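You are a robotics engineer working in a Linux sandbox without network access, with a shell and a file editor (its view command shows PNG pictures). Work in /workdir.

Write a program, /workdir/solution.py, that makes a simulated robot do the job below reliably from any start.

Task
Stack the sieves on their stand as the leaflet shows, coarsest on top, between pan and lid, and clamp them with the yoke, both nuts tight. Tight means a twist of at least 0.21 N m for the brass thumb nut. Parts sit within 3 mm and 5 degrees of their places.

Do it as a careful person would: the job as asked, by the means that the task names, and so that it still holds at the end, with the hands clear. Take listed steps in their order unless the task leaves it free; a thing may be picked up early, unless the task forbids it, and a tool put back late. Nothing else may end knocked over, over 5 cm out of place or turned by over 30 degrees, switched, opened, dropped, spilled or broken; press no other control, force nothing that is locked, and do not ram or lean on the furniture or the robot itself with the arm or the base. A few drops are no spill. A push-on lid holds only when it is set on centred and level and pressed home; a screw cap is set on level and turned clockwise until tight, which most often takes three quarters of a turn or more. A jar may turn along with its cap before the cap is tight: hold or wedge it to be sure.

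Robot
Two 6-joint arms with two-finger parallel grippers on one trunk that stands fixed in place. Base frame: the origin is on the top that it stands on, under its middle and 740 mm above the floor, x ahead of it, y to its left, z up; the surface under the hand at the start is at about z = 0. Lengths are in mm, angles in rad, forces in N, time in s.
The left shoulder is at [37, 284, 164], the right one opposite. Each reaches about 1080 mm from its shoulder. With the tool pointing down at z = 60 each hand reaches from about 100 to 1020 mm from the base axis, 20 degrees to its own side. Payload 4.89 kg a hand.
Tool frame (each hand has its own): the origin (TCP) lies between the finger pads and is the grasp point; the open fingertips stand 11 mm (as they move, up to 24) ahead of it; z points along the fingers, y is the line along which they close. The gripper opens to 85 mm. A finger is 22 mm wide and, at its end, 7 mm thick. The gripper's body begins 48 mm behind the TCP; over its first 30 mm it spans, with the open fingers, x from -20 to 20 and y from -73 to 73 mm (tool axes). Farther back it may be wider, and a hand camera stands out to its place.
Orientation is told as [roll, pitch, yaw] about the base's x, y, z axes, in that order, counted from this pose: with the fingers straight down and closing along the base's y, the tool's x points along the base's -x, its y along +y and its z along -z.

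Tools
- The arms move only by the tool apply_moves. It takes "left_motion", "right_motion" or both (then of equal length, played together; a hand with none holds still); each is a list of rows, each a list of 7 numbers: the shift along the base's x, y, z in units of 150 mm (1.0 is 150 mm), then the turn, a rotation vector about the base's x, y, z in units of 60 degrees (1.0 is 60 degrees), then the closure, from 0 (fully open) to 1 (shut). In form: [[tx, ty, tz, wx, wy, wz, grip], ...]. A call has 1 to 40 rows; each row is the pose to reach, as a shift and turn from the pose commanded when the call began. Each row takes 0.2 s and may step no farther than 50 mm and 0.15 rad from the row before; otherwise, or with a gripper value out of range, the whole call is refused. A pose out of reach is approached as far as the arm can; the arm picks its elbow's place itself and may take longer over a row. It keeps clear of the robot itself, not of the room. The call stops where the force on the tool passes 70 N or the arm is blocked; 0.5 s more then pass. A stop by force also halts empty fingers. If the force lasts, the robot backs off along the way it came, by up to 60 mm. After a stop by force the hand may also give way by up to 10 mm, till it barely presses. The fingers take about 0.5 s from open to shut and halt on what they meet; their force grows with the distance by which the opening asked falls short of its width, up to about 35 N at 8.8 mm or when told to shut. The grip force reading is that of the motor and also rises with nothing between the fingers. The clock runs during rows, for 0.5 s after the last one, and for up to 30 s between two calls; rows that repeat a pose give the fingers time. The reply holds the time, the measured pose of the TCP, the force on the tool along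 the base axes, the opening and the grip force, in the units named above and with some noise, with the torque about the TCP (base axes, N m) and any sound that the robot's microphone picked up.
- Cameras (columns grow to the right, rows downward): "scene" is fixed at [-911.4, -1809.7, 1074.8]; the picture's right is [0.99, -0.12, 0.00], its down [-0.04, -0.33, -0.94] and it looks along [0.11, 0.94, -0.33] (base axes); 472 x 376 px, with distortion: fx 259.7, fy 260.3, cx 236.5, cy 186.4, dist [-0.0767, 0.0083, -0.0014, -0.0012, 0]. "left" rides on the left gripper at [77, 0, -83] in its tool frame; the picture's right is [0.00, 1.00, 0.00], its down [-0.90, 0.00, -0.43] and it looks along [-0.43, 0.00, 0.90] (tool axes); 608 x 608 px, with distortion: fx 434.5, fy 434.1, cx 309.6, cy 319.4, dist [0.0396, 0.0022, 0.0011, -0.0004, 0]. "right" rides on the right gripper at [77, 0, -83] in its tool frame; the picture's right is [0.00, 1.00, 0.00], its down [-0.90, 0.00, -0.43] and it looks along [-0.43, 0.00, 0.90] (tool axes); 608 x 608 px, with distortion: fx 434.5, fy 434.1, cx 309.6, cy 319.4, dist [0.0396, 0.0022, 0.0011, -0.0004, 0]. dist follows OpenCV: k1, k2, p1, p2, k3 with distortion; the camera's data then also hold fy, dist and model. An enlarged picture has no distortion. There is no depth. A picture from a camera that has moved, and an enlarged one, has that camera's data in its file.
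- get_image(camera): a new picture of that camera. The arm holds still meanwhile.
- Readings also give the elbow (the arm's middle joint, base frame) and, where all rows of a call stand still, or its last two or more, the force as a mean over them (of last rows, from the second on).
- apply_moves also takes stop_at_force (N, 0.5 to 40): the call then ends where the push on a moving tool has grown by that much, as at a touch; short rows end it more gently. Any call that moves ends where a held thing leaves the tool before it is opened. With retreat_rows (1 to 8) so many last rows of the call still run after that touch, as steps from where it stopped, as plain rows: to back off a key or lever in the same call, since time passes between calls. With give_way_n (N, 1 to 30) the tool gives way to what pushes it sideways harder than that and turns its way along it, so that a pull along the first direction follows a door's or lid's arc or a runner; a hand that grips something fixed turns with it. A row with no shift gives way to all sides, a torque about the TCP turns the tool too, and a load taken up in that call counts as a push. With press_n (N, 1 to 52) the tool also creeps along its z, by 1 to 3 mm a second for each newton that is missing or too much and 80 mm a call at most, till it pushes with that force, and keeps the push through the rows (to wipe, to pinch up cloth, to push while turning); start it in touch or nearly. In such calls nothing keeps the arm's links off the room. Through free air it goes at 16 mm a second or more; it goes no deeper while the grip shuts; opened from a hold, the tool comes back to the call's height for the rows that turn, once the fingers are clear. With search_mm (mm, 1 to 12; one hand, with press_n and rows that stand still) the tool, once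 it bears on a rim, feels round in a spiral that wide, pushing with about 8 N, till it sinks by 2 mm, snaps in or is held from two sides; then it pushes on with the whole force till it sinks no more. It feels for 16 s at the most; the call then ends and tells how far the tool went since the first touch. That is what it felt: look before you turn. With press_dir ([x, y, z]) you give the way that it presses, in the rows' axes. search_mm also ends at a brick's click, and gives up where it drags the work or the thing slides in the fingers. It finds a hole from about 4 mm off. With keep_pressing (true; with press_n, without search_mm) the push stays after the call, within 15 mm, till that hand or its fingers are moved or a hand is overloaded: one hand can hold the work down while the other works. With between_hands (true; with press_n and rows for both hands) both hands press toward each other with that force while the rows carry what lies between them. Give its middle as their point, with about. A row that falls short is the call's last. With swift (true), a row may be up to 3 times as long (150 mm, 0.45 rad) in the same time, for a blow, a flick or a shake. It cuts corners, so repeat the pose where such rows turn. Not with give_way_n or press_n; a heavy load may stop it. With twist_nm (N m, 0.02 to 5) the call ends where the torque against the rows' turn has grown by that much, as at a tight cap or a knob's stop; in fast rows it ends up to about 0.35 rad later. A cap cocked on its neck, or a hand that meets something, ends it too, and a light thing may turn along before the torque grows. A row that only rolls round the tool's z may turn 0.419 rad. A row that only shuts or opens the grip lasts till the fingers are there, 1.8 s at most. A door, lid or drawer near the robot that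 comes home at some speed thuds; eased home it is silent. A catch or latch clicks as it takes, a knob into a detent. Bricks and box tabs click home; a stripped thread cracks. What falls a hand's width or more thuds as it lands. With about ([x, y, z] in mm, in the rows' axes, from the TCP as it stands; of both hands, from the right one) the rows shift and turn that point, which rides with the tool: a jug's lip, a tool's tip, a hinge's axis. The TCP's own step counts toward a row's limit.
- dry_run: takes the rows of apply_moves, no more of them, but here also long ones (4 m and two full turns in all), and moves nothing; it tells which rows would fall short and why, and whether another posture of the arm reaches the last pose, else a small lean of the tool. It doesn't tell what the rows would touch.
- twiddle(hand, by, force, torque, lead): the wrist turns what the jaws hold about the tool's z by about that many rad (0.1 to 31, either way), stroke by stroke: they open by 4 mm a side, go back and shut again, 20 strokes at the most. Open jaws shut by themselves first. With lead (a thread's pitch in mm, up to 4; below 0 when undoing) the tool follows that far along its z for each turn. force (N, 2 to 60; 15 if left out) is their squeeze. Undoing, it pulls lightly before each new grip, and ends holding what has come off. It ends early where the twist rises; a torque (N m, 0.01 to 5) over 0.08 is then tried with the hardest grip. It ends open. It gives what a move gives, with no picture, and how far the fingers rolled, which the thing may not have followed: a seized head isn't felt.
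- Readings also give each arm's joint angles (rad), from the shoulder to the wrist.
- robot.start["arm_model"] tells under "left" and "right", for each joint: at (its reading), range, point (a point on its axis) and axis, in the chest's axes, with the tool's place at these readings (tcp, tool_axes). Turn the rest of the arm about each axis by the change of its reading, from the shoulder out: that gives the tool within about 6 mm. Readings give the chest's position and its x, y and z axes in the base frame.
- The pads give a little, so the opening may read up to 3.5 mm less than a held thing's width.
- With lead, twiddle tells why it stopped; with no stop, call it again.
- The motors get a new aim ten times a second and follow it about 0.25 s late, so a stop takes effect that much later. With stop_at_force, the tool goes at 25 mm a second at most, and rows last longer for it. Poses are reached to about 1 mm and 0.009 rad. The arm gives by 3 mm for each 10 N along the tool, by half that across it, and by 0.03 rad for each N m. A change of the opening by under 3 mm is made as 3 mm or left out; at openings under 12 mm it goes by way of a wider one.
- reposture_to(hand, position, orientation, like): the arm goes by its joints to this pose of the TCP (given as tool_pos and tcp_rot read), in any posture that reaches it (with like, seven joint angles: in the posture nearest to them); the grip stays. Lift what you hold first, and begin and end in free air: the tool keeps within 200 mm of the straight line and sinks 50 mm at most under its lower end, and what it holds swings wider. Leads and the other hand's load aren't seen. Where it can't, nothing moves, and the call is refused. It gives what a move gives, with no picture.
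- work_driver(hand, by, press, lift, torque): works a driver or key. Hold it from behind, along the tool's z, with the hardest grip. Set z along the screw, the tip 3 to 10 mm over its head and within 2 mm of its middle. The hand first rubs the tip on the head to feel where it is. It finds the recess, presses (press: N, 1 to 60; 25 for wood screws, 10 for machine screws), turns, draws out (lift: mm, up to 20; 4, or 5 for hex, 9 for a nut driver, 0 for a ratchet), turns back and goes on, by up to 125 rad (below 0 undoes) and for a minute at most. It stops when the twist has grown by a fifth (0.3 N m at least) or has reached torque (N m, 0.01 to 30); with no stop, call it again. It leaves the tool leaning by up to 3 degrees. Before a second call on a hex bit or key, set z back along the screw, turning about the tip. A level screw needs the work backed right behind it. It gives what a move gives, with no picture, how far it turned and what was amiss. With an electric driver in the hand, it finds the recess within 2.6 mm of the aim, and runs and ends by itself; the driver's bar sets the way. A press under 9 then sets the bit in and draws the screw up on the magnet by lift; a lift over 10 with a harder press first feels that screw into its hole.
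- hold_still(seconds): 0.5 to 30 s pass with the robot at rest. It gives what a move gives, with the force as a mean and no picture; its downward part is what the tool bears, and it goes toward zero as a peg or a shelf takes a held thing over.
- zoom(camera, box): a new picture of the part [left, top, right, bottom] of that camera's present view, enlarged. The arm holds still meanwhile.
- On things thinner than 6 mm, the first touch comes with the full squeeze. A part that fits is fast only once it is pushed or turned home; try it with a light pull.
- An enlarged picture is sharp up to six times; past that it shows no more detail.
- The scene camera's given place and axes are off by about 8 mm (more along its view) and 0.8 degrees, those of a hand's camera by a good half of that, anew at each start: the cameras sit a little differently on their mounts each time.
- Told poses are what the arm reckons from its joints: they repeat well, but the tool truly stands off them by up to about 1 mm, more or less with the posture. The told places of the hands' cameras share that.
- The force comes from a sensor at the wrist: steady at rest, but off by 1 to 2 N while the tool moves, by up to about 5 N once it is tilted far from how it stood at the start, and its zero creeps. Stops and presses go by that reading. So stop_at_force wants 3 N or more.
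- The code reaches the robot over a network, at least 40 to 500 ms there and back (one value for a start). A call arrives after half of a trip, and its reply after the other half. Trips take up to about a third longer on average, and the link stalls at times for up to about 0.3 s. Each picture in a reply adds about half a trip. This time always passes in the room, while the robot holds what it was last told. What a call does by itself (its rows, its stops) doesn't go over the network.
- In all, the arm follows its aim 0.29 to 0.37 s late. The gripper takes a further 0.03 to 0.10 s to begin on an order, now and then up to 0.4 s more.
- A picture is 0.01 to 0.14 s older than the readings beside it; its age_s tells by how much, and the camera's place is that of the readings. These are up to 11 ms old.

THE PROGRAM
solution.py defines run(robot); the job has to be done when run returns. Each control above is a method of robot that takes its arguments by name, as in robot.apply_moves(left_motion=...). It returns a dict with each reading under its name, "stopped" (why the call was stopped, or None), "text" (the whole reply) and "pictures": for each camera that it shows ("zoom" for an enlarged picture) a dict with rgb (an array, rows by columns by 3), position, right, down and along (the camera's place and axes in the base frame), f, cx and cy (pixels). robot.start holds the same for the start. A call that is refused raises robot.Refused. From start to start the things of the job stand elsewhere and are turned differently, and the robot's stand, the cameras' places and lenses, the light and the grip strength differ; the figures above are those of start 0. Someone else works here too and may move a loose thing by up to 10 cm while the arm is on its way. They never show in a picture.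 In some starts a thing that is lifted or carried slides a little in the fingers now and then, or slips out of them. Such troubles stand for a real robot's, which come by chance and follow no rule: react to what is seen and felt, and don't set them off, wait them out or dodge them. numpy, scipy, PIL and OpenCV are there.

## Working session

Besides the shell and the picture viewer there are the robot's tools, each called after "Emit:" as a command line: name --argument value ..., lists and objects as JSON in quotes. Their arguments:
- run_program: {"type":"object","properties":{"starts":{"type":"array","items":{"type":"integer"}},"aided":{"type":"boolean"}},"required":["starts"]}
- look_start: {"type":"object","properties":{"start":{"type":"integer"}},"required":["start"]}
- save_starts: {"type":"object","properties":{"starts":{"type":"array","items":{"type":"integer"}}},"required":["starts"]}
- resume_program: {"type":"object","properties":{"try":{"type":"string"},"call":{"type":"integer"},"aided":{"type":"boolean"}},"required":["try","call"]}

Start 0 reads:
clock: 0.0
left_tool_pos: [521.0, 207.7, 276.1]
left_tcp_rot: [0.0, 0.0, 0.0]
left_force: [0.0, 0.0, 0.0]
left_torque: [0.0, 0.0, 0.0]
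left_width: 85.1
left_finger_force: 0.0
left_joint angles: [0.164, 0.009, 0.0, 1.744, 1.752, 1.571, 0.164]
left_elbow: [63.1, 412.0, 588.9]
right_tool_pos: [631.6, -239.9, 258.7]
right_tcp_rot: [0.002, 0.002, 0.0]
right_force: [0.0, 0.0, 0.0]
right_torque: [0.0, 0.0, 0.0]
right_width: 85.1
right_finger_force: 0.1
right_joint angles: [0.079, 0.237, 0.0, 1.529, 1.765, 1.569, 0.079]
right_elbow: [159.0, -405.0, 577.0]
chest position: [-0.3, -0.0, 163.8]
chest axes: [[1.0, 0.0, 0.0], [0.0, 1.0, 0.0], [0.0, 0.0, 1.0]]
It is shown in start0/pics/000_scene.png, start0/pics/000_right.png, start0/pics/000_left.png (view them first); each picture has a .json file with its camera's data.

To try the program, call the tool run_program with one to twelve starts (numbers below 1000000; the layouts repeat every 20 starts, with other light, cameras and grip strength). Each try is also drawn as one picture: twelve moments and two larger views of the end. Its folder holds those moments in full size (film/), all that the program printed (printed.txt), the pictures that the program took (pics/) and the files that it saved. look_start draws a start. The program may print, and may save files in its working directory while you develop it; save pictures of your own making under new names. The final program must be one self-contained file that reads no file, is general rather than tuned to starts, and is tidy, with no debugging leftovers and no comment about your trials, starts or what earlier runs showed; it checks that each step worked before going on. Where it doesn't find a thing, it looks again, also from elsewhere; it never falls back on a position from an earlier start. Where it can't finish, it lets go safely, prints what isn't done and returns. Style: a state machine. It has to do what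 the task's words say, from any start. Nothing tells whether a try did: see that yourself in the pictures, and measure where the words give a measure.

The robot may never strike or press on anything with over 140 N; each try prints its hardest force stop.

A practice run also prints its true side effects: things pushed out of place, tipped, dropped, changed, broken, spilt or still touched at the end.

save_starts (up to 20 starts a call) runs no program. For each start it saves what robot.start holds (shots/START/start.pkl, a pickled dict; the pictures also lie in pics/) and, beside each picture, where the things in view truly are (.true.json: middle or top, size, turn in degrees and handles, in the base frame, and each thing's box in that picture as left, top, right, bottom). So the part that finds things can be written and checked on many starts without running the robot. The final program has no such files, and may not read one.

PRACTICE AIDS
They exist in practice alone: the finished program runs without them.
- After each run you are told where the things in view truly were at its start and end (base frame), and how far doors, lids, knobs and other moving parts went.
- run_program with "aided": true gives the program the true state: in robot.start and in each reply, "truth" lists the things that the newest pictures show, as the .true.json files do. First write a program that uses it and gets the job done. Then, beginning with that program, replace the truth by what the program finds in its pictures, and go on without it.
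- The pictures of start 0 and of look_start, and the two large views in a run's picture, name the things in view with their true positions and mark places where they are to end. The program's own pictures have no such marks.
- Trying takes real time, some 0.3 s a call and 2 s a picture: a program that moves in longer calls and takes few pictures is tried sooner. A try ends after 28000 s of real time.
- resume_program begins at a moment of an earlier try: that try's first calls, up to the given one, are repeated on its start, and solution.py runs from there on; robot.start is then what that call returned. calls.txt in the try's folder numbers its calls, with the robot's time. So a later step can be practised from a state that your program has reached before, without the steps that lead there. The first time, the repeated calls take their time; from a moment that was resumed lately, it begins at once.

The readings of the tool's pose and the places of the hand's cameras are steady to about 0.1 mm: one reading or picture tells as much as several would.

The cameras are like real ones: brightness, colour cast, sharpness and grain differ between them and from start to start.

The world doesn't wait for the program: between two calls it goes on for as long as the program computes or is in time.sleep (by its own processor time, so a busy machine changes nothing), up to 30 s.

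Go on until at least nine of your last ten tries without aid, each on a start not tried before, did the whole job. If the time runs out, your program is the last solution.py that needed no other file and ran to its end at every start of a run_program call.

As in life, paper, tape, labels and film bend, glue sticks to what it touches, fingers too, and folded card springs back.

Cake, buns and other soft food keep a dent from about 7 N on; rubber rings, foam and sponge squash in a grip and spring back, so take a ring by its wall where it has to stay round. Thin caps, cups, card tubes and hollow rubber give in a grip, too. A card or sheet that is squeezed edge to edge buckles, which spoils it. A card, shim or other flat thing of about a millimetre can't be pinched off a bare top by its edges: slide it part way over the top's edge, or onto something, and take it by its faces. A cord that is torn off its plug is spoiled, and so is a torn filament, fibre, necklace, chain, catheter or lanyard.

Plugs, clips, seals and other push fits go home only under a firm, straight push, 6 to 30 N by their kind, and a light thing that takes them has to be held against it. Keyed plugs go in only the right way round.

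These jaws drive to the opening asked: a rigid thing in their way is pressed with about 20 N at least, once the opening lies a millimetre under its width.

```bash
cd /workdir; ls -laR . | head -60; cat start0/pics/*.json; nproc; free -g; python3 -c "import cv2, scipy, numpy; print(cv2.__version__, scipy.__version__, numpy.__version__)"
```

```text
.:
total 16
drwxr-xr-x  4 agent agent 4096 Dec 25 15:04 .
drwxr-xr-x 22 root  root  4096 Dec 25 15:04 ..
drwxr-xr-x  2 agent agent 4096 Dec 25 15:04 pics
drwxr-xr-x  3 agent agent 4096 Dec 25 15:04 start0

./pics:
total 8
drwxr-xr-x 2 agent agent 4096 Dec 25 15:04 .
drwxr-xr-x 4 agent agent 4096 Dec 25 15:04 ..

./start0:
total 12
drwxr-xr-x 3 agent agent 4096 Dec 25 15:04 .
drwxr-xr-x 4 agent agent 4096 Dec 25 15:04 ..
drwxr-xr-x 2 agent agent 4096 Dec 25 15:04 pics

./start0/pics:
total 1060
drwxr-xr-x 2 agent agent   4096 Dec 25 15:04 .
drwxr-xr-x 3 agent agent   4096 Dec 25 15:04 ..
-rw-r--r-- 1 agent agent    270 Jan  1  1970 000_left.json
-rw-r--r-- 1 agent agent 411071 Jan  1  1970 000_left.png
-rw-r--r-- 1 agent agent    271 Jan  1  1970 000_right.json
-rw-r--r-- 1 agent agent 401951 Jan  1  1970 000_right.png
-rw-r--r-- 1 agent agent    278 Jan  1  1970 000_scene.json
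-rw-r--r-- 1 agent agent 242594 Jan  1  1970 000_scene.png
{"position": [444.9, 207.9, 359.8], "right": [0.0005, 1.0, 0.0008], "down": [0.9017, -0.0007, 0.4324], "along": [0.4324, 0.0006, -0.9017], "f": 434.5, "cx": 309.6, "cy": 319.4, "fy": 434.1, "dist": [0.0396, 0.0022, 0.0011, -0.0004, 0], "model": "radial", "age_s": 0.035}{"position": [554.2, -240.8, 342.6], "right": [0.0009, 1.0, 0.0019], "down": [0.9026, -0.0015, 0.4307], "along": [0.4307, 0.0013, -0.9026], "f": 434.5, "cx": 309.6, "cy": 319.4, "fy": 434.1, "dist": [0.0396, 0.0022, 0.0011, -0.0004, 0], "model": "radial", "age_s": 0.041}{"position": [-911.4, -1809.7, 1074.8], "right": [0.993, -0.1178, 0.0], "down": [-0.0392, -0.3303, -0.9431], "along": [0.1111, 0.9365, -0.3326], "f": 259.7, "cx": 236.5, "cy": 186.4, "fy": 260.3, "dist": [-0.0767, 0.0083, -0.0014, -0.0012, 0], "model": "radial", "age_s": 0.098}2
               total        used        free      shared  buff/cache   available
Mem:               3           0           3           0           0           3
Swap:              0           0           0
4.12.0 1.16.1 2.3.5
```

View /workdir/start0/pics/000_scene.png

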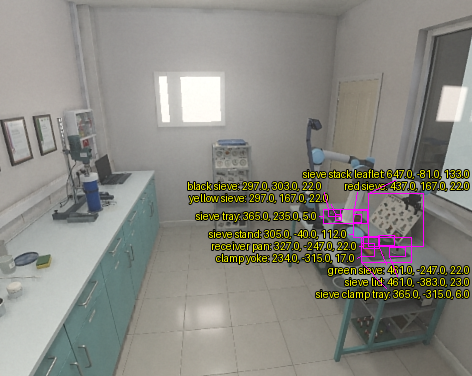

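View /workdir/start0/pics/000_right.png

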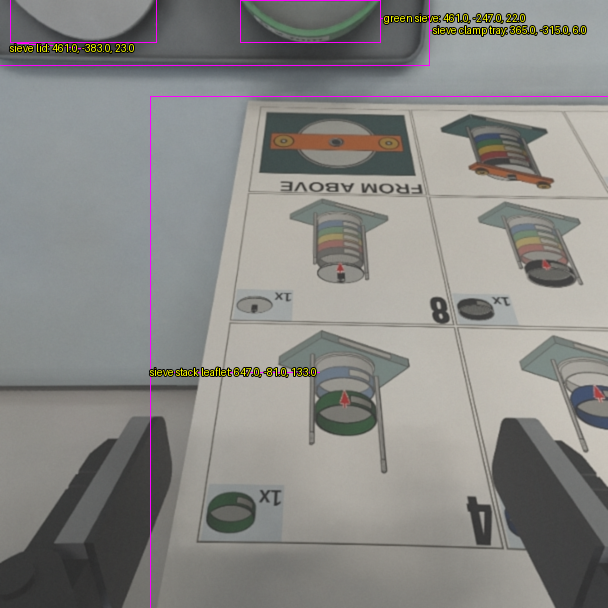

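View /workdir/start0/pics/000_left.png

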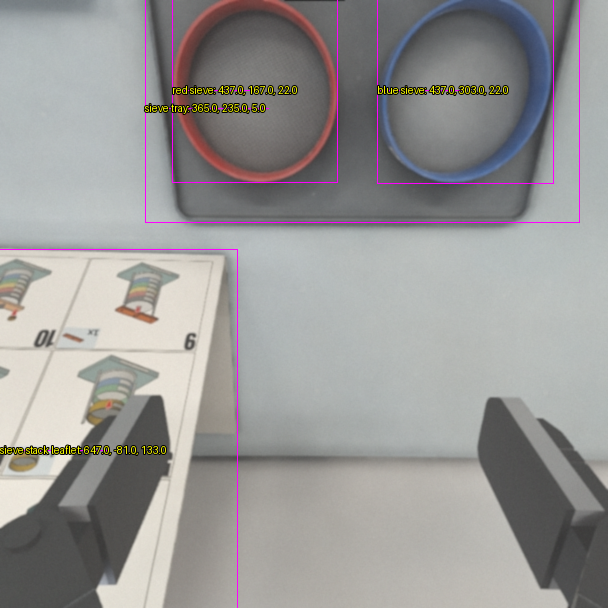

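Emit:
save_starts --starts '[0,1,2,3,4,5,6,7,8,9,10,11,12,13,14,15,16,17,18,19]'

```text
shots/0: start.pkl, pics/000_scene.true.json, pics/000_right.true.json, pics/000_left.true.json
shots/1: start.pkl, pics/000_scene.true.json, pics/000_right.true.json, pics/000_left.true.json
shots/2: start.pkl, pics/000_scene.true.json, pics/000_right.true.json, pics/000_left.true.json
shots/3: start.pkl, pics/000_scene.true.json, pics/000_right.true.json, pics/000_left.true.json
shots/4: start.pkl, pics/000_scene.true.json, pics/000_right.true.json, pics/000_left.true.json
shots/5: start.pkl, pics/000_scene.true.json, pics/000_right.true.json, pics/000_left.true.json
shots/6: start.pkl, pics/000_scene.true.json, pics/000_right.true.json, pics/000_left.true.json
shots/7: start.pkl, pics/000_scene.true.json, pics/000_right.true.json, pics/000_left.true.json
shots/8: start.pkl, pics/000_scene.true.json, pics/000_right.true.json, pics/000_left.true.json
shots/9: start.pkl, pics/000_scene.true.json, pics/000_right.true.json, pics/000_left.true.json
shots/10: start.pkl, pics/000_scene.true.json, pics/000_right.true.json, pics/000_left.true.json
shots/11: start.pkl, pics/000_scene.true.json, pics/000_right.true.json, pics/000_left.true.json
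shots/12: start.pkl, pics/000_scene.true.json, pics/000_right.true.json, pics/000_left.true.json
shots/13: start.pkl, pics/000_scene.true.json, pics/000_right.true.json, pics/000_left.true.json
shots/14: start.pkl, pics/000_scene.true.json, pics/000_right.true.json, pics/000_left.true.json
shots/15: start.pkl, pics/000_scene.true.json, pics/000_right.true.json, pics/000_left.true.json
shots/16: start.pkl, pics/000_scene.true.json, pics/000_right.true.json, pics/000_left.true.json
shots/17: start.pkl, pics/000_scene.true.json, pics/000_right.true.json, pics/000_left.true.json
shots/18: start.pkl, pics/000_scene.true.json, pics/000_right.true.json, pics/000_left.true.json
shots/19: start.pkl, pics/000_scene.true.json, pics/000_right.true.json, pics/000_left.true.json
```

```bash
cd /workdir; ls shots/0 shots/0/pics; cat shots/0/pics/000_scene.true.json; echo; python3 -c "
import pickle
d=pickle.load(open('shots/0/start.pkl','rb'))
for k,v in d.items():
    if k!='pictures': print(k,v)
    else:
        for c,p in v.items(): print(c,{a:(b if a!='rgb' else b.shape) for a,b in p.items()})
"
```

```text
shots/0:
pics
start.pkl

shots/0/pics:
000_left.json
000_left.png
000_left.true.json
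000_right.json
000_right.png
000_right.true.json
000_scene.json
000_scene.png
000_scene.true.json
{"time_s": 0.0, "things": [{"name": "sieve stand", "centre": [305.0, -40.0, 112.0], "size": [200.0, 140.0, 225.0], "yaw": -90.0, "tilt": 0, "foot_top_z": [0.0, 225.0], "box": [353, 210, 368, 237]}, {"name": "receiver pan", "centre": [327.0, -247.0, 22.0], "size": [106.0, 106.0, 35.0], "yaw": -90.0, "tilt": 0, "foot_top_z": [4.0, 39.0], "box": [363, 236, 379, 248]}, {"name": "blue sieve", "centre": [437.0, 303.0, 22.0], "size": [106.0, 106.0, 35.0], "yaw": -120.0, "tilt": 0, "foot_top_z": [4.0, 39.0]}, {"name": "green sieve", "centre": [461.0, -247.0, 22.0], "size": [106.0, 106.0, 35.0], "yaw": -103.0, "tilt": 0, "foot_top_z": [4.0, 39.0], "box": [378, 235, 394, 245]}, {"name": "yellow sieve", "centre": [297.0, 167.0, 22.0], "size": [106.0, 106.0, 35.0], "yaw": -86.0, "tilt": 0, "foot_top_z": [4.0, 39.0], "box": [335, 214, 341, 220]}, {"name": "red sieve", "centre": [437.0, 167.0, 22.0], "size": [106.0, 106.0, 35.0], "yaw": -69.0, "tilt": 0, "foot_top_z": [4.0, 39.0], "box": [353, 214, 361, 222]}, {"name": "black sieve", "centre": [297.0, 303.0, 22.0], "size": [106.0, 106.0, 35.0], "yaw": -52.0, "tilt": 0, "foot_top_z": [4.0, 39.0], "box": [328, 209, 340, 216]}, {"name": "sieve lid", "centre": [461.0, -383.0, 23.0], "size": [106.0, 106.0, 37.0], "yaw": -90.0, "tilt": 0, "foot_top_z": [4.0, 41.0], "box": [389, 247, 405, 256]}, {"name": "clamp yoke", "centre": [234.0, -315.0, 17.0], "size": [180.0, 36.0, 12.0], "yaw": -90.0, "tilt": 0, "foot_top_z": [11.0, 23.0], "box": [361, 243, 374, 256]}, {"name": "sieve stack leaflet", "centre": [647.0, -81.0, 133.0], "size": [420.0, 193.0, 265.0], "yaw": -91.0, "tilt": 0, "foot_top_z": [0.0, 265.0], "box": [368, 193, 423, 246]}, {"name":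 "sieve tray", "centre": [365.0, 235.0, 5.0], "size": [280.0, 320.0, 10.0], "yaw": -90.0, "tilt": 0, "foot_top_z": [0.0, 10.0], "box": [323, 209, 367, 223]}, {"name": "sieve clamp tray", "centre": [365.0, -315.0, 6.0], "size": [280.0, 320.0, 11.0], "yaw": -90.0, "tilt": 0, "foot_top_z": [0.0, 11.0], "box": [361, 237, 411, 262]}]}
stopped None
text clock: 0.0
left_tool_pos: [521.0, 207.7, 276.1]
left_tcp_rot: [0.0, 0.0, 0.0]
left_force: [0.0, 0.0, 0.0]
left_torque: [0.0, 0.0, 0.0]
left_width: 85.1
left_finger_force: 0.0
left_joint angles: [0.164, 0.009, 0.0, 1.744, 1.752, 1.571, 0.164]
left_elbow: [63.1, 412.0, 588.9]
right_tool_pos: [631.6, -239.9, 258.7]
right_tcp_rot: [0.002, 0.002, 0.0]
right_force: [0.0, 0.0, 0.0]
right_torque: [0.0, 0.0, 0.0]
right_width: 85.1
right_finger_force: 0.1
right_joint angles: [0.079, 0.237, 0.0, 1.529, 1.765, 1.569, 0.079]
right_elbow: [159.0, -405.0, 577.0]
chest position: [-0.3, -0.0, 163.8]
chest axes: [[1.0, 0.0, 0.0], [0.0, 1.0, 0.0], [0.0, 0.0, 1.0]]
clock 0.0
left_tool_pos [521.0, 207.7, 276.1]
left_tcp_rot [0.0, 0.0, 0.0]
left_force [0.0, 0.0, 0.0]
left_torque [0.0, 0.0, 0.0]
left_width 85.1
left_finger_force 0.0
left_joint angles [0.164, 0.009, 0.0, 1.744, 1.752, 1.571, 0.164]
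left_elbow [63.1, 412.0, 588.9]
right_tool_pos [631.6, -239.9, 258.7]
right_tcp_rot [0.002, 0.002, 0.0]
right_force [0.0, 0.0, 0.0]
right_torque [0.0, 0.0, 0.0]
right_width 85.1
right_finger_force 0.1
right_joint angles [0.079, 0.237, 0.0, 1.529, 1.765, 1.569, 0.079]
right_elbow [159.0, -405.0, 577.0]
chest position [-0.3, -0.0, 163.8]
chest axes [[1.0, 0.0, 0.0], [0.0, 1.0, 0.0], [0.0, 0.0, 1.0]]
scene {'position': array([ -911.4, -1809.7,  1074.8]), 'right': array([ 0.993 , -0.1178,  0.    ]), 'down': array([-0.0392, -0.3303, -0.9431]), 'along': array([ 0.1111,  0.9365, -0.3326]), 'f': 259.7, 'cx': 236.5, 'cy': 186.4, 'fy': 260.3, 'dist': array([-0.0767,  0.0083, -0.0014, -0.0012,  0.    ]), 'model': 'radial', 'age_s': 0.098, 'rgb': (376, 472, 3)}
right {'position': array([ 554.2, -240.8,  342.6]), 'right': array([9.0e-04, 1.0e+00, 1.9e-03]), 'down': array([ 0.9026, -0.0015,  0.4307]), 'along': array([ 0.4307,  0.0013, -0.9026]), 'f': 434.5, 'cx': 309.6, 'cy': 319.4, 'fy': 434.1, 'dist': array([ 0.0396,  0.0022,  0.0011, -0.0004,  0.    ]), 'model': 'radial', 'age_s': 0.041, 'rgb': (608, 608, 3)}
left {'position': array([444.9, 207.9, 359.8]), 'right': array([5.e-04, 1.e+00, 8.e-04]), 'down': array([ 9.017e-01, -7.000e-04,  4.324e-01]), 'along': array([ 4.324e-01,  6.000e-04, -9.017e-01]), 'f': 434.5, 'cx': 309.6, 'cy': 319.4, 'fy': 434.1, 'dist': array([ 0.0396,  0.0022,  0.0011, -0.0004,  0.    ]), 'model': 'radial', 'age_s': 0.035, 'rgb': (608, 608, 3)}
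arm_model {'left': {'at': [0.16441, 0.00942, 0.0, 1.74271, 1.75249, 1.5708, 0.16458], 'range': [[-2.96706, 2.96706], [-1.65806, 1.95477], [0.0, 0.0], [0.03491, 2.86234], [-1.15192, 4.76475], [-2.96706, 2.96706], [-3.05433, 3.05433]], 'point': [[60.0, 420.0, 0.0], [37.4, 283.9, 0.0], [37.4, 283.9, 0.0], [62.8, 412.4, 425.0], [443.2, 349.4, 354.3], [422.4, 224.1, 354.3], [521.1, 207.7, 254.3]], 'axis': [[0.0, 0.0, -1.0], [0.1636, 0.9865, 0.0], [0.0, 0.0, 0.0], [0.1636, 0.9865, 0.0], [-0.1636, -0.9865, 0.0], [0.9865, -0.1636, 0.0003], [-0.0003, 0.0, 1.0]], 'slides': [False, False, False, False, False, False, False], 'tcp': [521.1, 207.7, 112.3], 'tool_axes': [[-1.0, -0.0002, -0.0003], [-0.0002, 1.0, 0.0], [0.0003, 0.0, -1.0]]}, 'right': {'at': [0.07854, 0.23702, 0.0, 1.52943, 1.76488, 1.5694, 0.07837], 'range': [[-2.96706, 2.96706], [-1.65806, 1.95477], [0.0, 0.0], [0.03491, 2.86234], [-1.15192, 4.76475], [-2.96706, 2.96706], [-3.05433, 3.05433]], 'point': [[60.0, -420.0, 0.0], [49.2, -282.4, 0.0], [49.2, -282.4, 0.0], [158.9, -405.2, 413.2], [542.2, -375.0, 337.0], [532.3, -248.4, 337.0], [631.8, -240.4, 236.8]], 'axis': [[0.0, 0.0, 1.0], [-0.0785, 0.9969, 0.0], [0.0, 0.0, 0.0], [-0.0785, 0.9969, 0.0], [0.0785, -0.9969, 0.0], [-0.9969, -0.0785, 0.0015], [-0.0016, 0.0013, -1.0]], 'slides': [False, False, False, False, False, False, False], 'tcp': [631.6, -240.2, 94.8], 'tool_axes': [[-1.0, -0.0001, 0.0016], [-0.0001, 1.0, 0.0013], [-0.0016, 0.0013, -1.0]]}}
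```

```bash
cd /workdir; python3 -c "
import json,pickle
for s in range(20):
    d=pickle.load(open(f'shots/{s}/start.pkl','rb'))
    print('---',s,d['left_tool_pos'],d['left_tcp_rot'],d['right_tool_pos'],d['right_tcp_rot'],d['chest position'], d['scene']['position'], d['left']['rgb'].shape, d['left']['f'])
    T={}
    for c in ['scene','left','right']:
        for t in json.load(open(f'shots/{s}/pics/000_{c}.true.json'))['things']:
            T[t['name']]=t
    for n,t in T.items(): print('   ',n,t['centre'],t['size'],t['yaw'],t['tilt'],t['foot_top_z'], {k:v for k,v in t.items() if k not in ('name','centre','size','yaw','tilt','foot_top_z','box')} or '')
"
```

```text
Traceback (most recent call last):
  File "<string>", line 5, in <module>
    print('---',s,d['left_tool_pos'],d['left_tcp_rot'],d['right_tool_pos'],d['right_tcp_rot'],d['chest position'], d['scene']['position'], d['left']['rgb'].shape, d['left']['f'])
                                                                                                                   ~^^^^^^^^^
KeyError: 'scene'
```

```bash
cd /workdir; python3 -c "
import json,pickle
for s in range(20):
    d=pickle.load(open(f'shots/{s}/start.pkl','rb'))
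    p=d['pictures']
    print('---',s,d['left_tool_pos'],d['left_tcp_rot'],d['right_tool_pos'],d['right_tcp_rot'],d['chest position'], p['scene']['position'], p['left']['rgb'].shape, p['left']['f'])
    T={}
    for c in ['scene','left','right']:
        for t in json.load(open(f'shots/{s}/pics/000_{c}.true.json'))['things']:
            T[t['name']]=t
    for n,t in T.items(): print('   ',n,[int(x) for x in t['centre']],[int(x) for x in t['size']],int(t['yaw']), {k:v for k,v in t.items() if k not in ('name','centre','size','yaw','tilt','foot_top_z','box')} or '')
"
```

```text
--- 0 [521.0, 207.7, 276.1] [0.0, 0.0, 0.0] [631.6, -239.9, 258.7] [0.002, 0.002, 0.0] [-0.3, -0.0, 163.8] [ -911.4 -1809.7  1074.8] (608, 608, 3) 434.5
    sieve stand [305, -40, 112] [200, 140, 225] -90 
    receiver pan [327, -247, 22] [106, 106, 35] -90 
    blue sieve [437, 303, 22] [106, 106, 35] -120 
    green sieve [461, -247, 22] [106, 106, 35] -103 
    yellow sieve [297, 167, 22] [106, 106, 35] -86 
    red sieve [437, 167, 22] [106, 106, 35] -69 
    black sieve [297, 303, 22] [106, 106, 35] -52 
    sieve lid [461, -383, 23] [106, 106, 37] -90 
    clamp yoke [234, -315, 17] [180, 36, 12] -90 
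    sieve stack leaflet [647, -81, 133] [420, 193, 265] -91 
    sieve tray [365, 235, 5] [280, 320, 10] -90 
    sieve clamp tray [365, -315, 6] [280, 320, 11] -90 
--- 1 [561.7, 199.8, 289.5] [0.0, 0.0, 0.0] [505.5, -243.5, 321.5] [0.0, 0.0, 0.0] [-0.1, -0.0, 164.0] [ -662.8 -1827.2   916.9] (608, 608, 3) 434.5
    sieve stand [318, -55, 112] [200, 140, 225] -87 
    receiver pan [320, -260, 22] [106, 106, 35] -86 
    blue sieve [437, 303, 22] [106, 106, 35] -120 
    green sieve [454, -251, 22] [106, 106, 35] -99 
    red sieve [437, 167, 22] [106, 106, 35] -69 
    sieve lid [462, -387, 23] [106, 106, 37] -86 
    clamp yoke [231, -333, 17] [180, 36, 12] -86 
    sieve stack leaflet [656, -63, 133] [420, 193, 265] -92 
    sieve tray [365, 235, 5] [280, 320, 10] -90 
    sieve clamp tray [362, -325, 6] [280, 320, 11] -86 
--- 2 [545.3, 381.9, 252.9] [0.0, 0.0, 0.002] [535.7, -168.4, 326.3] [0.0, 0.0, 0.0] [0.1, 0.0, 164.1] [ -646.6 -1706.9  1130. ] (608, 608, 3) 434.5
    sieve stand [305, 10, 112] [200, 140, 225] -90 
    receiver pan [327, -197, 22] [106, 106, 35] -90 
    blue sieve [437, 353, 22] [106, 106, 35] -120 
    green sieve [461, -197, 22] [106, 106, 35] -103 
    red sieve [437, 217, 22] [106, 106, 35] -69 
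    black sieve [297, 353, 22] [106, 106, 35] -52 
    sieve lid [461, -333, 23] [106, 106, 37] -90 
    clamp yoke [234, -265, 17] [180, 36, 12] -90 
    sieve stack leaflet [656, -25, 133] [420, 193, 265] -89 
    sieve tray [365, 285, 5] [280, 320, 10] -90 
    sieve clamp tray [365, -265, 6] [280, 320, 11] -90 
--- 3 [644.6, 324.8, 248.9] [0.002, 0.0, 0.0] [654.7, -328.3, 256.8] [0.0, 0.0, 0.002] [0.0, -0.0, 163.9] [ -707.7 -1785.5  1190.6] (608, 608, 3) 434.5
    sieve stand [318, -55, 112] [200, 140, 225] -89 
    receiver pan [327, -247, 22] [106, 106, 35] -90 
    green sieve [461, -247, 22] [106, 106, 35] -103 
    yellow sieve [297, 167, 22] [106, 106, 35] -86 
    red sieve [437, 167, 22] [106, 106, 35] -69 
    black sieve [297, 303, 22] [106, 106, 35] -52 
    sieve lid [461, -383, 23] [106, 106, 37] -90 
    clamp yoke [234, -315, 17] [180, 36, 12] -90 
    sieve stack leaflet [664, 26, 133] [420, 193, 265] -89 
    sieve tray [365, 235, 5] [280, 320, 10] -90 
    sieve clamp tray [365, -315, 6] [280, 320, 11] -90 
--- 4 [536.9, 163.2, 282.4] [0.0, 0.0, 0.0] [659.2, -235.4, 266.6] [0.0, 0.0, 0.0] [-0.3, 0.1, 164.1] [-87.  -11.4 840.4] (608, 608, 3) 434.5
    sieve stand [307, -53, 112] [200, 140, 225] -91 
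    receiver pan [327, -247, 22] [106, 106, 35] -90 
    blue sieve [437, 303, 22] [106, 106, 35] -120 
    green sieve [461, -247, 22] [106, 106, 35] -103 
    yellow sieve [297, 167, 22] [106, 106, 35] -86 
    red sieve [437, 167, 22] [106, 106, 35] -69 
    black sieve [297, 303, 22] [106, 106, 35] -52 
    sieve lid [461, -383, 23] [106, 106, 37] -90 
    clamp yoke [234, -315, 17] [180, 36, 12] -90 
    brass thumb nut [327, -417, 12] [28, 27, 16] 90 
    sieve stack leaflet [651, -91, 133] [420, 193, 265] -93 
    sieve tray [365, 235, 5] [280, 320, 10] -90 
    sieve clamp tray [365, -315, 6] [280, 320, 11] -90 
--- 5 [554.0, 87.4, 342.7] [0.0, 0.0, 0.002] [620.1, -365.2, 324.3] [-0.002, -0.002, 0.002] [0.1, 0.0, 164.0] [-1743.2 -1284.5  1582.6] (608, 608, 3) 434.5
    sieve stand [305, -90, 112] [200, 140, 225] -90 
    blue sieve [442, 254, 22] [106, 106, 35] -120 
    green sieve [465, -302, 22] [106, 106, 35] -102 
    yellow sieve [302, 118, 22] [106, 106, 35] -86 
    red sieve [442, 118, 22] [106, 106, 35] -69 
    black sieve [302, 254, 22] [106, 106, 35] -52 
    sieve lid [467, -438, 23] [106, 106, 37] -89 
    sieve stack leaflet [655, 26, 133] [420, 193, 265] -87 
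    sieve tray [370, 186, 5] [280, 320, 10] -90 
    sieve clamp tray [370, -371, 6] [280, 320, 11] -89 
--- 6 [531.5, 179.3, 340.9] [0.0, 0.0, 0.0] [514.1, -224.0, 353.3] [0.0, 0.0, -0.001] [-0.1, 0.0, 164.0] [ -820.8 -1759.4  1176.6] (608, 608, 3) 434.5
    sieve stand [319, -25, 112] [200, 140, 225] -92 
    receiver pan [328, -246, 22] [106, 106, 35] -93 
    blue sieve [437, 303, 22] [106, 106, 35] -120 
    green sieve [462, -252, 22] [106, 106, 35] -106 
    red sieve [437, 167, 22] [106, 106, 35] -69 
    black sieve [297, 303, 22] [106, 106, 35] -52 
    sieve lid [463, -398, 23] [106, 106, 37] 162 
    clamp yoke [232, -310, 17] [180, 36, 12] -93 
    sieve stack leaflet [645, -44, 133] [420, 193, 265] -89 
    sieve tray [365, 235, 5] [280, 320, 10] -90 
    sieve clamp tray [363, -315, 6] [280, 320, 11] -93 
--- 7 [533.7, 398.0, 299.1] [0.0, 0.0, 0.0] [552.8, -94.9, 299.0] [0.002, 0.0, 0.0] [0.1, 0.1, 164.0] [ -731.5 -1556.9  1449.7] (608, 608, 3) 434.5
    sieve stand [309, 13, 112] [200, 140, 225] -92 
    receiver pan [326, -192, 22] [106, 106, 35] -88 
    blue sieve [437, 353, 22] [106, 106, 35] -120 
    green sieve [460, -186, 22] [106, 106, 35] -101 
    yellow sieve [297, 217, 22] [106, 106, 35] -86 
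    red sieve [437, 217, 22] [106, 106, 35] -69 
    black sieve [297, 353, 22] [106, 106, 35] -52 
    sieve lid [466, -322, 23] [106, 106, 37] -88 
    clamp yoke [236, -263, 17] [180, 36, 12] -88 
    sieve stack leaflet [659, -27, 133] [420, 193, 265] -92 
    sieve tray [365, 285, 5] [280, 320, 10] -90 
    sieve clamp tray [367, -258, 6] [280, 320, 11] -88 
--- 8 [606.8, 508.8, 316.2] [0.0, 0.0, 0.0] [474.4, -12.0, 344.9] [0.0, 0.0, 0.0] [0.0, -0.0, 164.0] [ -927.7 -1755.3   853.9] (608, 608, 3) 434.5
    sieve stand [305, 60, 112] [200, 140, 225] -90 
    receiver pan [327, -143, 22] [106, 106, 35] -92 
    blue sieve [437, 403, 22] [106, 106, 35] -120 
    green sieve [460, -148, 22] [106, 106, 35] -105 
    yellow sieve [297, 267, 22] [106, 106, 35] -86 
    red sieve [437, 267, 22] [106, 106, 35] -69 
    black sieve [297, 403, 22] [106, 106, 35] -52 
    sieve lid [456, -284, 23] [106, 106, 37] -92 
    brass thumb nut [323, -253, 12] [28, 27, 16] 88 
    sieve stack leaflet [654, 39, 133] [420, 193, 265] -88 
    sieve clamp tray [362, -213, 6] [280, 320, 11] -92 
    sieve tray [365, 335, 5] [280, 320, 10] -90 
--- 9 [632.8, 271.5, 250.4] [0.0, 0.0, 0.001] [518.8, -216.0, 333.6] [0.0, -0.002, 0.0] [-0.1, -0.1, 164.0] [-1192.2 -1911.5  1598.6] (608, 608, 3) 434.5
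    sieve stand [316, -46, 112] [200, 140, 225] -90 
    receiver pan [327, -234, 22] [106, 106, 35] -90 
    green sieve [461, -235, 22] [106, 106, 35] -103 
    yellow sieve [300, 171, 22] [106, 106, 35] -86 
    red sieve [458, 156, 22] [106, 106, 35] 178 
    black sieve [300, 307, 22] [106, 106, 35] -52 
    sieve lid [461, -371, 23] [106, 106, 37] -90 
    clamp yoke [234, -302, 17] [180, 36, 12] -90 
    sieve stack leaflet [650, -22, 133] [420, 193, 265] -87 
    sieve tray [368, 238, 5] [280, 320, 10] -90 
    sieve clamp tray [365, -302, 6] [280, 320, 11] -90 
--- 10 [672.1, 322.9, 274.1] [0.0, 0.0, 0.0] [584.6, -256.5, 342.4] [0.0, 0.0, 0.0] [0.1, -0.2, 164.0] [ -631.5 -1665.4  1442.4] (608, 608, 3) 434.5
    sieve stand [317, -34, 112] [200, 140, 225] -92 
    receiver pan [325, -236, 22] [106, 106, 35] -91 
    blue sieve [437, 303, 22] [106, 106, 35] -120 
    green sieve [459, -237, 22] [106, 106, 35] -104 
    red sieve [437, 167, 22] [106, 106, 35] -69 
    black sieve [297, 303, 22] [106, 106, 35] -52 
    sieve lid [458, -373, 23] [106, 106, 37] -91 
    clamp yoke [232, -303, 17] [180, 36, 12] -91 
    sieve stack leaflet [647, -5, 133] [420, 193, 265] -88 
    sieve clamp tray [363, -304, 6] [280, 320, 11] -91 
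    sieve tray [365, 235, 5] [280, 320, 10] -90 
--- 11 [608.3, 263.3, 356.0] [-0.002, 0.0, 0.001] [696.4, -346.1, 262.0] [-0.002, -0.002, 0.002] [-0.0, -0.1, 164.1] [-1751.7 -1273.3  1551.5] (608, 608, 3) 434.5
    sieve stand [319, -32, 112] [200, 140, 225] -94 
    blue sieve [442, 316, 22] [106, 106, 35] -120 
    green sieve [461, -247, 22] [106, 106, 35] -103 
    yellow sieve [301, 181, 22] [106, 106, 35] -86 
    red sieve [441, 180, 22] [106, 106, 35] -69 
    black sieve [302, 317, 22] [106, 106, 35] -52 
    sieve lid [461, -383, 23] [106, 106, 37] -90 
    sieve stack leaflet [651, 12, 133] [420, 193, 265] -92 
    sieve clamp tray [365, -315, 6] [280, 320, 11] -90 
    sieve tray [369, 248, 5] [280, 320, 10] -90 
--- 12 [522.4, 204.7, 275.5] [0.0, 0.0, 0.0] [610.0, -309.5, 248.5] [0.0, 0.002, -0.002] [-0.0, -0.2, 164.1] [ -809.6 -1727.8  1261.5] (608, 608, 3) 434.5
    sieve stand [313, -30, 112] [200, 140, 225] -93 
    receiver pan [332, -235, 22] [106, 106, 35] -90 
    blue sieve [437, 303, 22] [106, 106, 35] -120 
    green sieve [466, -236, 22] [106, 106, 35] -103 
    yellow sieve [297, 167, 22] [106, 106, 35] -86 
    red sieve [437, 167, 22] [106, 106, 35] -69 
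    black sieve [297, 303, 22] [106, 106, 35] -52 
    sieve lid [465, -372, 23] [106, 106, 37] -90 
    clamp yoke [239, -302, 17] [180, 36, 12] -90 
    sieve stack leaflet [658, -87, 133] [420, 193, 265] -91 
    sieve tray [365, 235, 5] [280, 320, 10] -90 
    sieve clamp tray [370, -303, 6] [280, 320, 11] -90 
--- 13 [610.2, 447.4, 338.1] [0.0, 0.0, -0.002] [538.1, -158.8, 315.7] [0.0, 0.0, 0.0] [-0.0, -0.1, 164.1] [ -464.2 -1793.8   914.9] (608, 608, 3) 434.5
    sieve stand [255, 10, 112] [200, 140, 225] -90 
    receiver pan [277, -197, 22] [106, 106, 35] -90 
    blue sieve [387, 343, 22] [106, 106, 35] -121 
    green sieve [411, -197, 22] [106, 106, 35] -103 
    yellow sieve [245, 208, 22] [106, 106, 35] -87 
    red sieve [385, 207, 22] [106, 106, 35] -70 
    sieve lid [411, -333, 23] [106, 106, 37] -90 
    clamp yoke [184, -265, 17] [180, 36, 12] -90 
    sieve stack leaflet [606, 48, 133] [420, 193, 265] -92 
    sieve clamp tray [315, -265, 6] [280, 320, 11] -90 
--- 14 [514.2, 225.4, 318.6] [0.0, -0.002, 0.0] [649.6, -335.9, 284.6] [0.0, 0.0, 0.0] [-0.1, -0.0, 164.0] [-1765.9 -1293.6  1506.8] (608, 608, 3) 434.5
    sieve stand [314, -34, 112] [200, 140, 225] -85 
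    blue sieve [437, 303, 22] [106, 106, 35] -120 
    green sieve [455, -258, 22] [106, 106, 35] -102 
    yellow sieve [297, 167, 22] [106, 106, 35] -86 
    red sieve [437, 167, 22] [106, 106, 35] -69 
    black sieve [297, 303, 22] [106, 106, 35] -52 
    sieve lid [457, -394, 23] [106, 106, 37] -89 
    sieve tray [365, 235, 5] [280, 320, 10] -90 
    sieve stack leaflet [646, -40, 133] [420, 193, 265] -88 
    sieve clamp tray [360, -328, 6] [280, 320, 11] -89 
--- 15 [607.9, 286.8, 331.8] [0.0, 0.0, 0.0] [510.6, -232.6, 313.5] [0.0, 0.0, 0.0] [0.1, 0.1, 163.8] [ -154.5 -1772.    769.6] (608, 608, 3) 434.5
    sieve stand [315, -51, 112] [200, 140, 225] -94 
    receiver pan [327, -247, 22] [106, 106, 35] -90 
    blue sieve [437, 303, 22] [106, 106, 35] -120 
    green sieve [461, -247, 22] [106, 106, 35] -103 
    yellow sieve [297, 167, 22] [106, 106, 35] -86 
    red sieve [437, 167, 22] [106, 106, 35] -69 
    black sieve [297, 303, 22] [106, 106, 35] -52 
    sieve lid [461, -383, 23] [106, 106, 37] -90 
    clamp yoke [234, -315, 17] [180, 36, 12] -90 
    sieve stack leaflet [651, -45, 133] [420, 193, 265] -86 
    sieve clamp tray [365, -315, 6] [280, 320, 11] -90 
    sieve tray [365, 235, 5] [280, 320, 10] -90 
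--- 16 [596.1, 195.3, 345.9] [0.0, 0.0, 0.002] [638.5, -320.7, 303.5] [-0.002, 0.0, 0.0] [0.0, -0.0, 163.9] [-1011.6 -1833.5  1083.2] (608, 608, 3) 434.5
    receiver pan [328, -253, 22] [106, 106, 35] -91 
    blue sieve [437, 303, 22] [106, 106, 35] -120 
    green sieve [462, -255, 22] [106, 106, 35] -104 
    yellow sieve [297, 167, 22] [106, 106, 35] -86 
    red sieve [437, 167, 22] [106, 106, 35] -69 
    black sieve [297, 303, 22] [106, 106, 35] -52 
    sieve lid [471, -410, 23] [106, 106, 37] -50 
    clamp yoke [234, -319, 17] [180, 36, 12] -91 
    sieve stack leaflet [640, -40, 133] [420, 193, 265] -90 
    sieve clamp tray [365, -321, 6] [280, 320, 11] -91 
    sieve tray [365, 235, 5] [280, 320, 10] -90 
--- 17 [531.0, 180.4, 273.2] [0.0, 0.0, 0.0] [528.4, -189.0, 346.9] [0.003, 0.0, -0.002] [0.2, 0.0, 163.9] [ -844.3 -1758.2  1142.3] (608, 608, 3) 434.5
    sieve stand [317, -32, 112] [200, 140, 225] -86 
    receiver pan [327, -247, 22] [106, 106, 35] -90 
    blue sieve [437, 303, 22] [106, 106, 35] -120 
    green sieve [461, -247, 22] [106, 106, 35] -103 
    red sieve [437, 167, 22] [106, 106, 35] -69 
    black sieve [297, 303, 22] [106, 106, 35] -52 
    sieve lid [461, -383, 23] [106, 106, 37] -90 
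    clamp yoke [235, -299, 17] [180, 36, 12] -95 
    sieve stack leaflet [659, -27, 133] [420, 193, 265] -88 
    sieve tray [365, 235, 5] [280, 320, 10] -90 
    sieve clamp tray [365, -315, 6] [280, 320, 11] -90 
--- 18 [527.2, 191.3, 352.3] [0.0, 0.0, 0.002] [567.6, -312.9, 340.1] [0.0, -0.002, 0.0] [0.1, -0.0, 164.0] [-1119.7 -1930.5  1568.5] (608, 608, 3) 434.5
    sieve stand [305, -40, 112] [200, 140, 225] -90 
    receiver pan [327, -249, 22] [106, 106, 35] -91 
    blue sieve [437, 303, 22] [106, 106, 35] -120 
    green sieve [461, -252, 22] [106, 106, 35] -104 
    yellow sieve [297, 167, 22] [106, 106, 35] -86 
    red sieve [437, 167, 22] [106, 106, 35] -69 
    black sieve [297, 303, 22] [106, 106, 35] -52 
    sieve lid [458, -388, 23] [106, 106, 37] -91 
    clamp yoke [232, -315, 17] [180, 36, 12] -91 
    sieve stack leaflet [647, -55, 133] [420, 193, 265] -89 
    sieve tray [365, 235, 5] [280, 320, 10] -90 
    sieve clamp tray [363, -318, 6] [280, 320, 11] -91 
--- 19 [640.0, 342.6, 306.8] [0.002, 0.0, 0.0] [564.7, -206.9, 296.0] [0.0, 0.0, 0.0] [-0.1, -0.1, 163.9] [ -726.1 -1617.5  1494.7] (608, 608, 3) 434.5
    sieve stand [305, -40, 112] [200, 140, 225] -90 
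    receiver pan [322, -238, 22] [106, 106, 35] -88 
    blue sieve [446, 323, 22] [106, 106, 35] -88 
    green sieve [456, -233, 22] [106, 106, 35] -101 
    red sieve [439, 179, 22] [106, 106, 35] -69 
    black sieve [300, 316, 22] [106, 106, 35] -52 
    sieve lid [461, -369, 23] [106, 106, 37] -88 
    clamp yoke [231, -310, 17] [180, 36, 12] -88 
    sieve stack leaflet [648, -21, 133] [420, 193, 265] -88 
    sieve clamp tray [362, -305, 6] [280, 320, 11] -88 
    sieve tray [368, 248, 5] [280, 320, 10] -90 
```

Emit:
look_start --start 4

```text
clock: 0.0
left_tool_pos: [536.9, 163.2, 282.4]
left_tcp_rot: [0.0, 0.0, 0.0]
left_force: [0.0, 0.0, 0.0]
left_torque: [0.0, 0.0, 0.0]
left_width: 85.2
left_finger_force: 0.0
left_joint angles: [0.244, 0.089, 0.0, 1.642, 1.731, 1.571, 0.244]
left_elbow: [95.0, 404.0, 587.1]
right_tool_pos: [659.2, -235.4, 266.6]
right_tcp_rot: [0.0, 0.0, 0.0]
right_force: [0.0, 0.0, 0.0]
right_torque: [0.0, 0.0, 0.0]
right_width: 85.2
right_finger_force: 0.1
right_joint angles: [0.084, 0.3, 0.0, 1.429, 1.728, 1.571, 0.084]
right_elbow: [183.9, -403.2, 570.0]
chest position: [-0.3, 0.1, 164.1]
chest axes: [[1.0, 0.0, 0.0], [0.0, 1.0, 0.0], [0.0, 0.0, 1.0]]
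head pan, tilt: [-0.154, 1.019]
pictures: runs/002_start4/pics/000_scene.png, runs/002_start4/pics/000_right.png, runs/002_start4/pics/000_left.png
```

```bash
cd /workdir; python3 -c "
from PIL import Image
im=Image.open('shots/4/pics/000_scene.png'); print(im.size); im.resize((im.width*3,im.height*3),Image.LANCZOS).save('pics/s4.png')
W=Image.new('RGB',(304*8,304*5))
for s in range(20):
    for j,c in enumerate(['right','left']):
        W.paste(Image.open(f'shots/{s}/pics/000_{c}.png').resize((304,304)),(((s%4)*2+j)*304,(s//4)*304))
W.save('pics/all.png')
"
```

```text
(472, 376)
```

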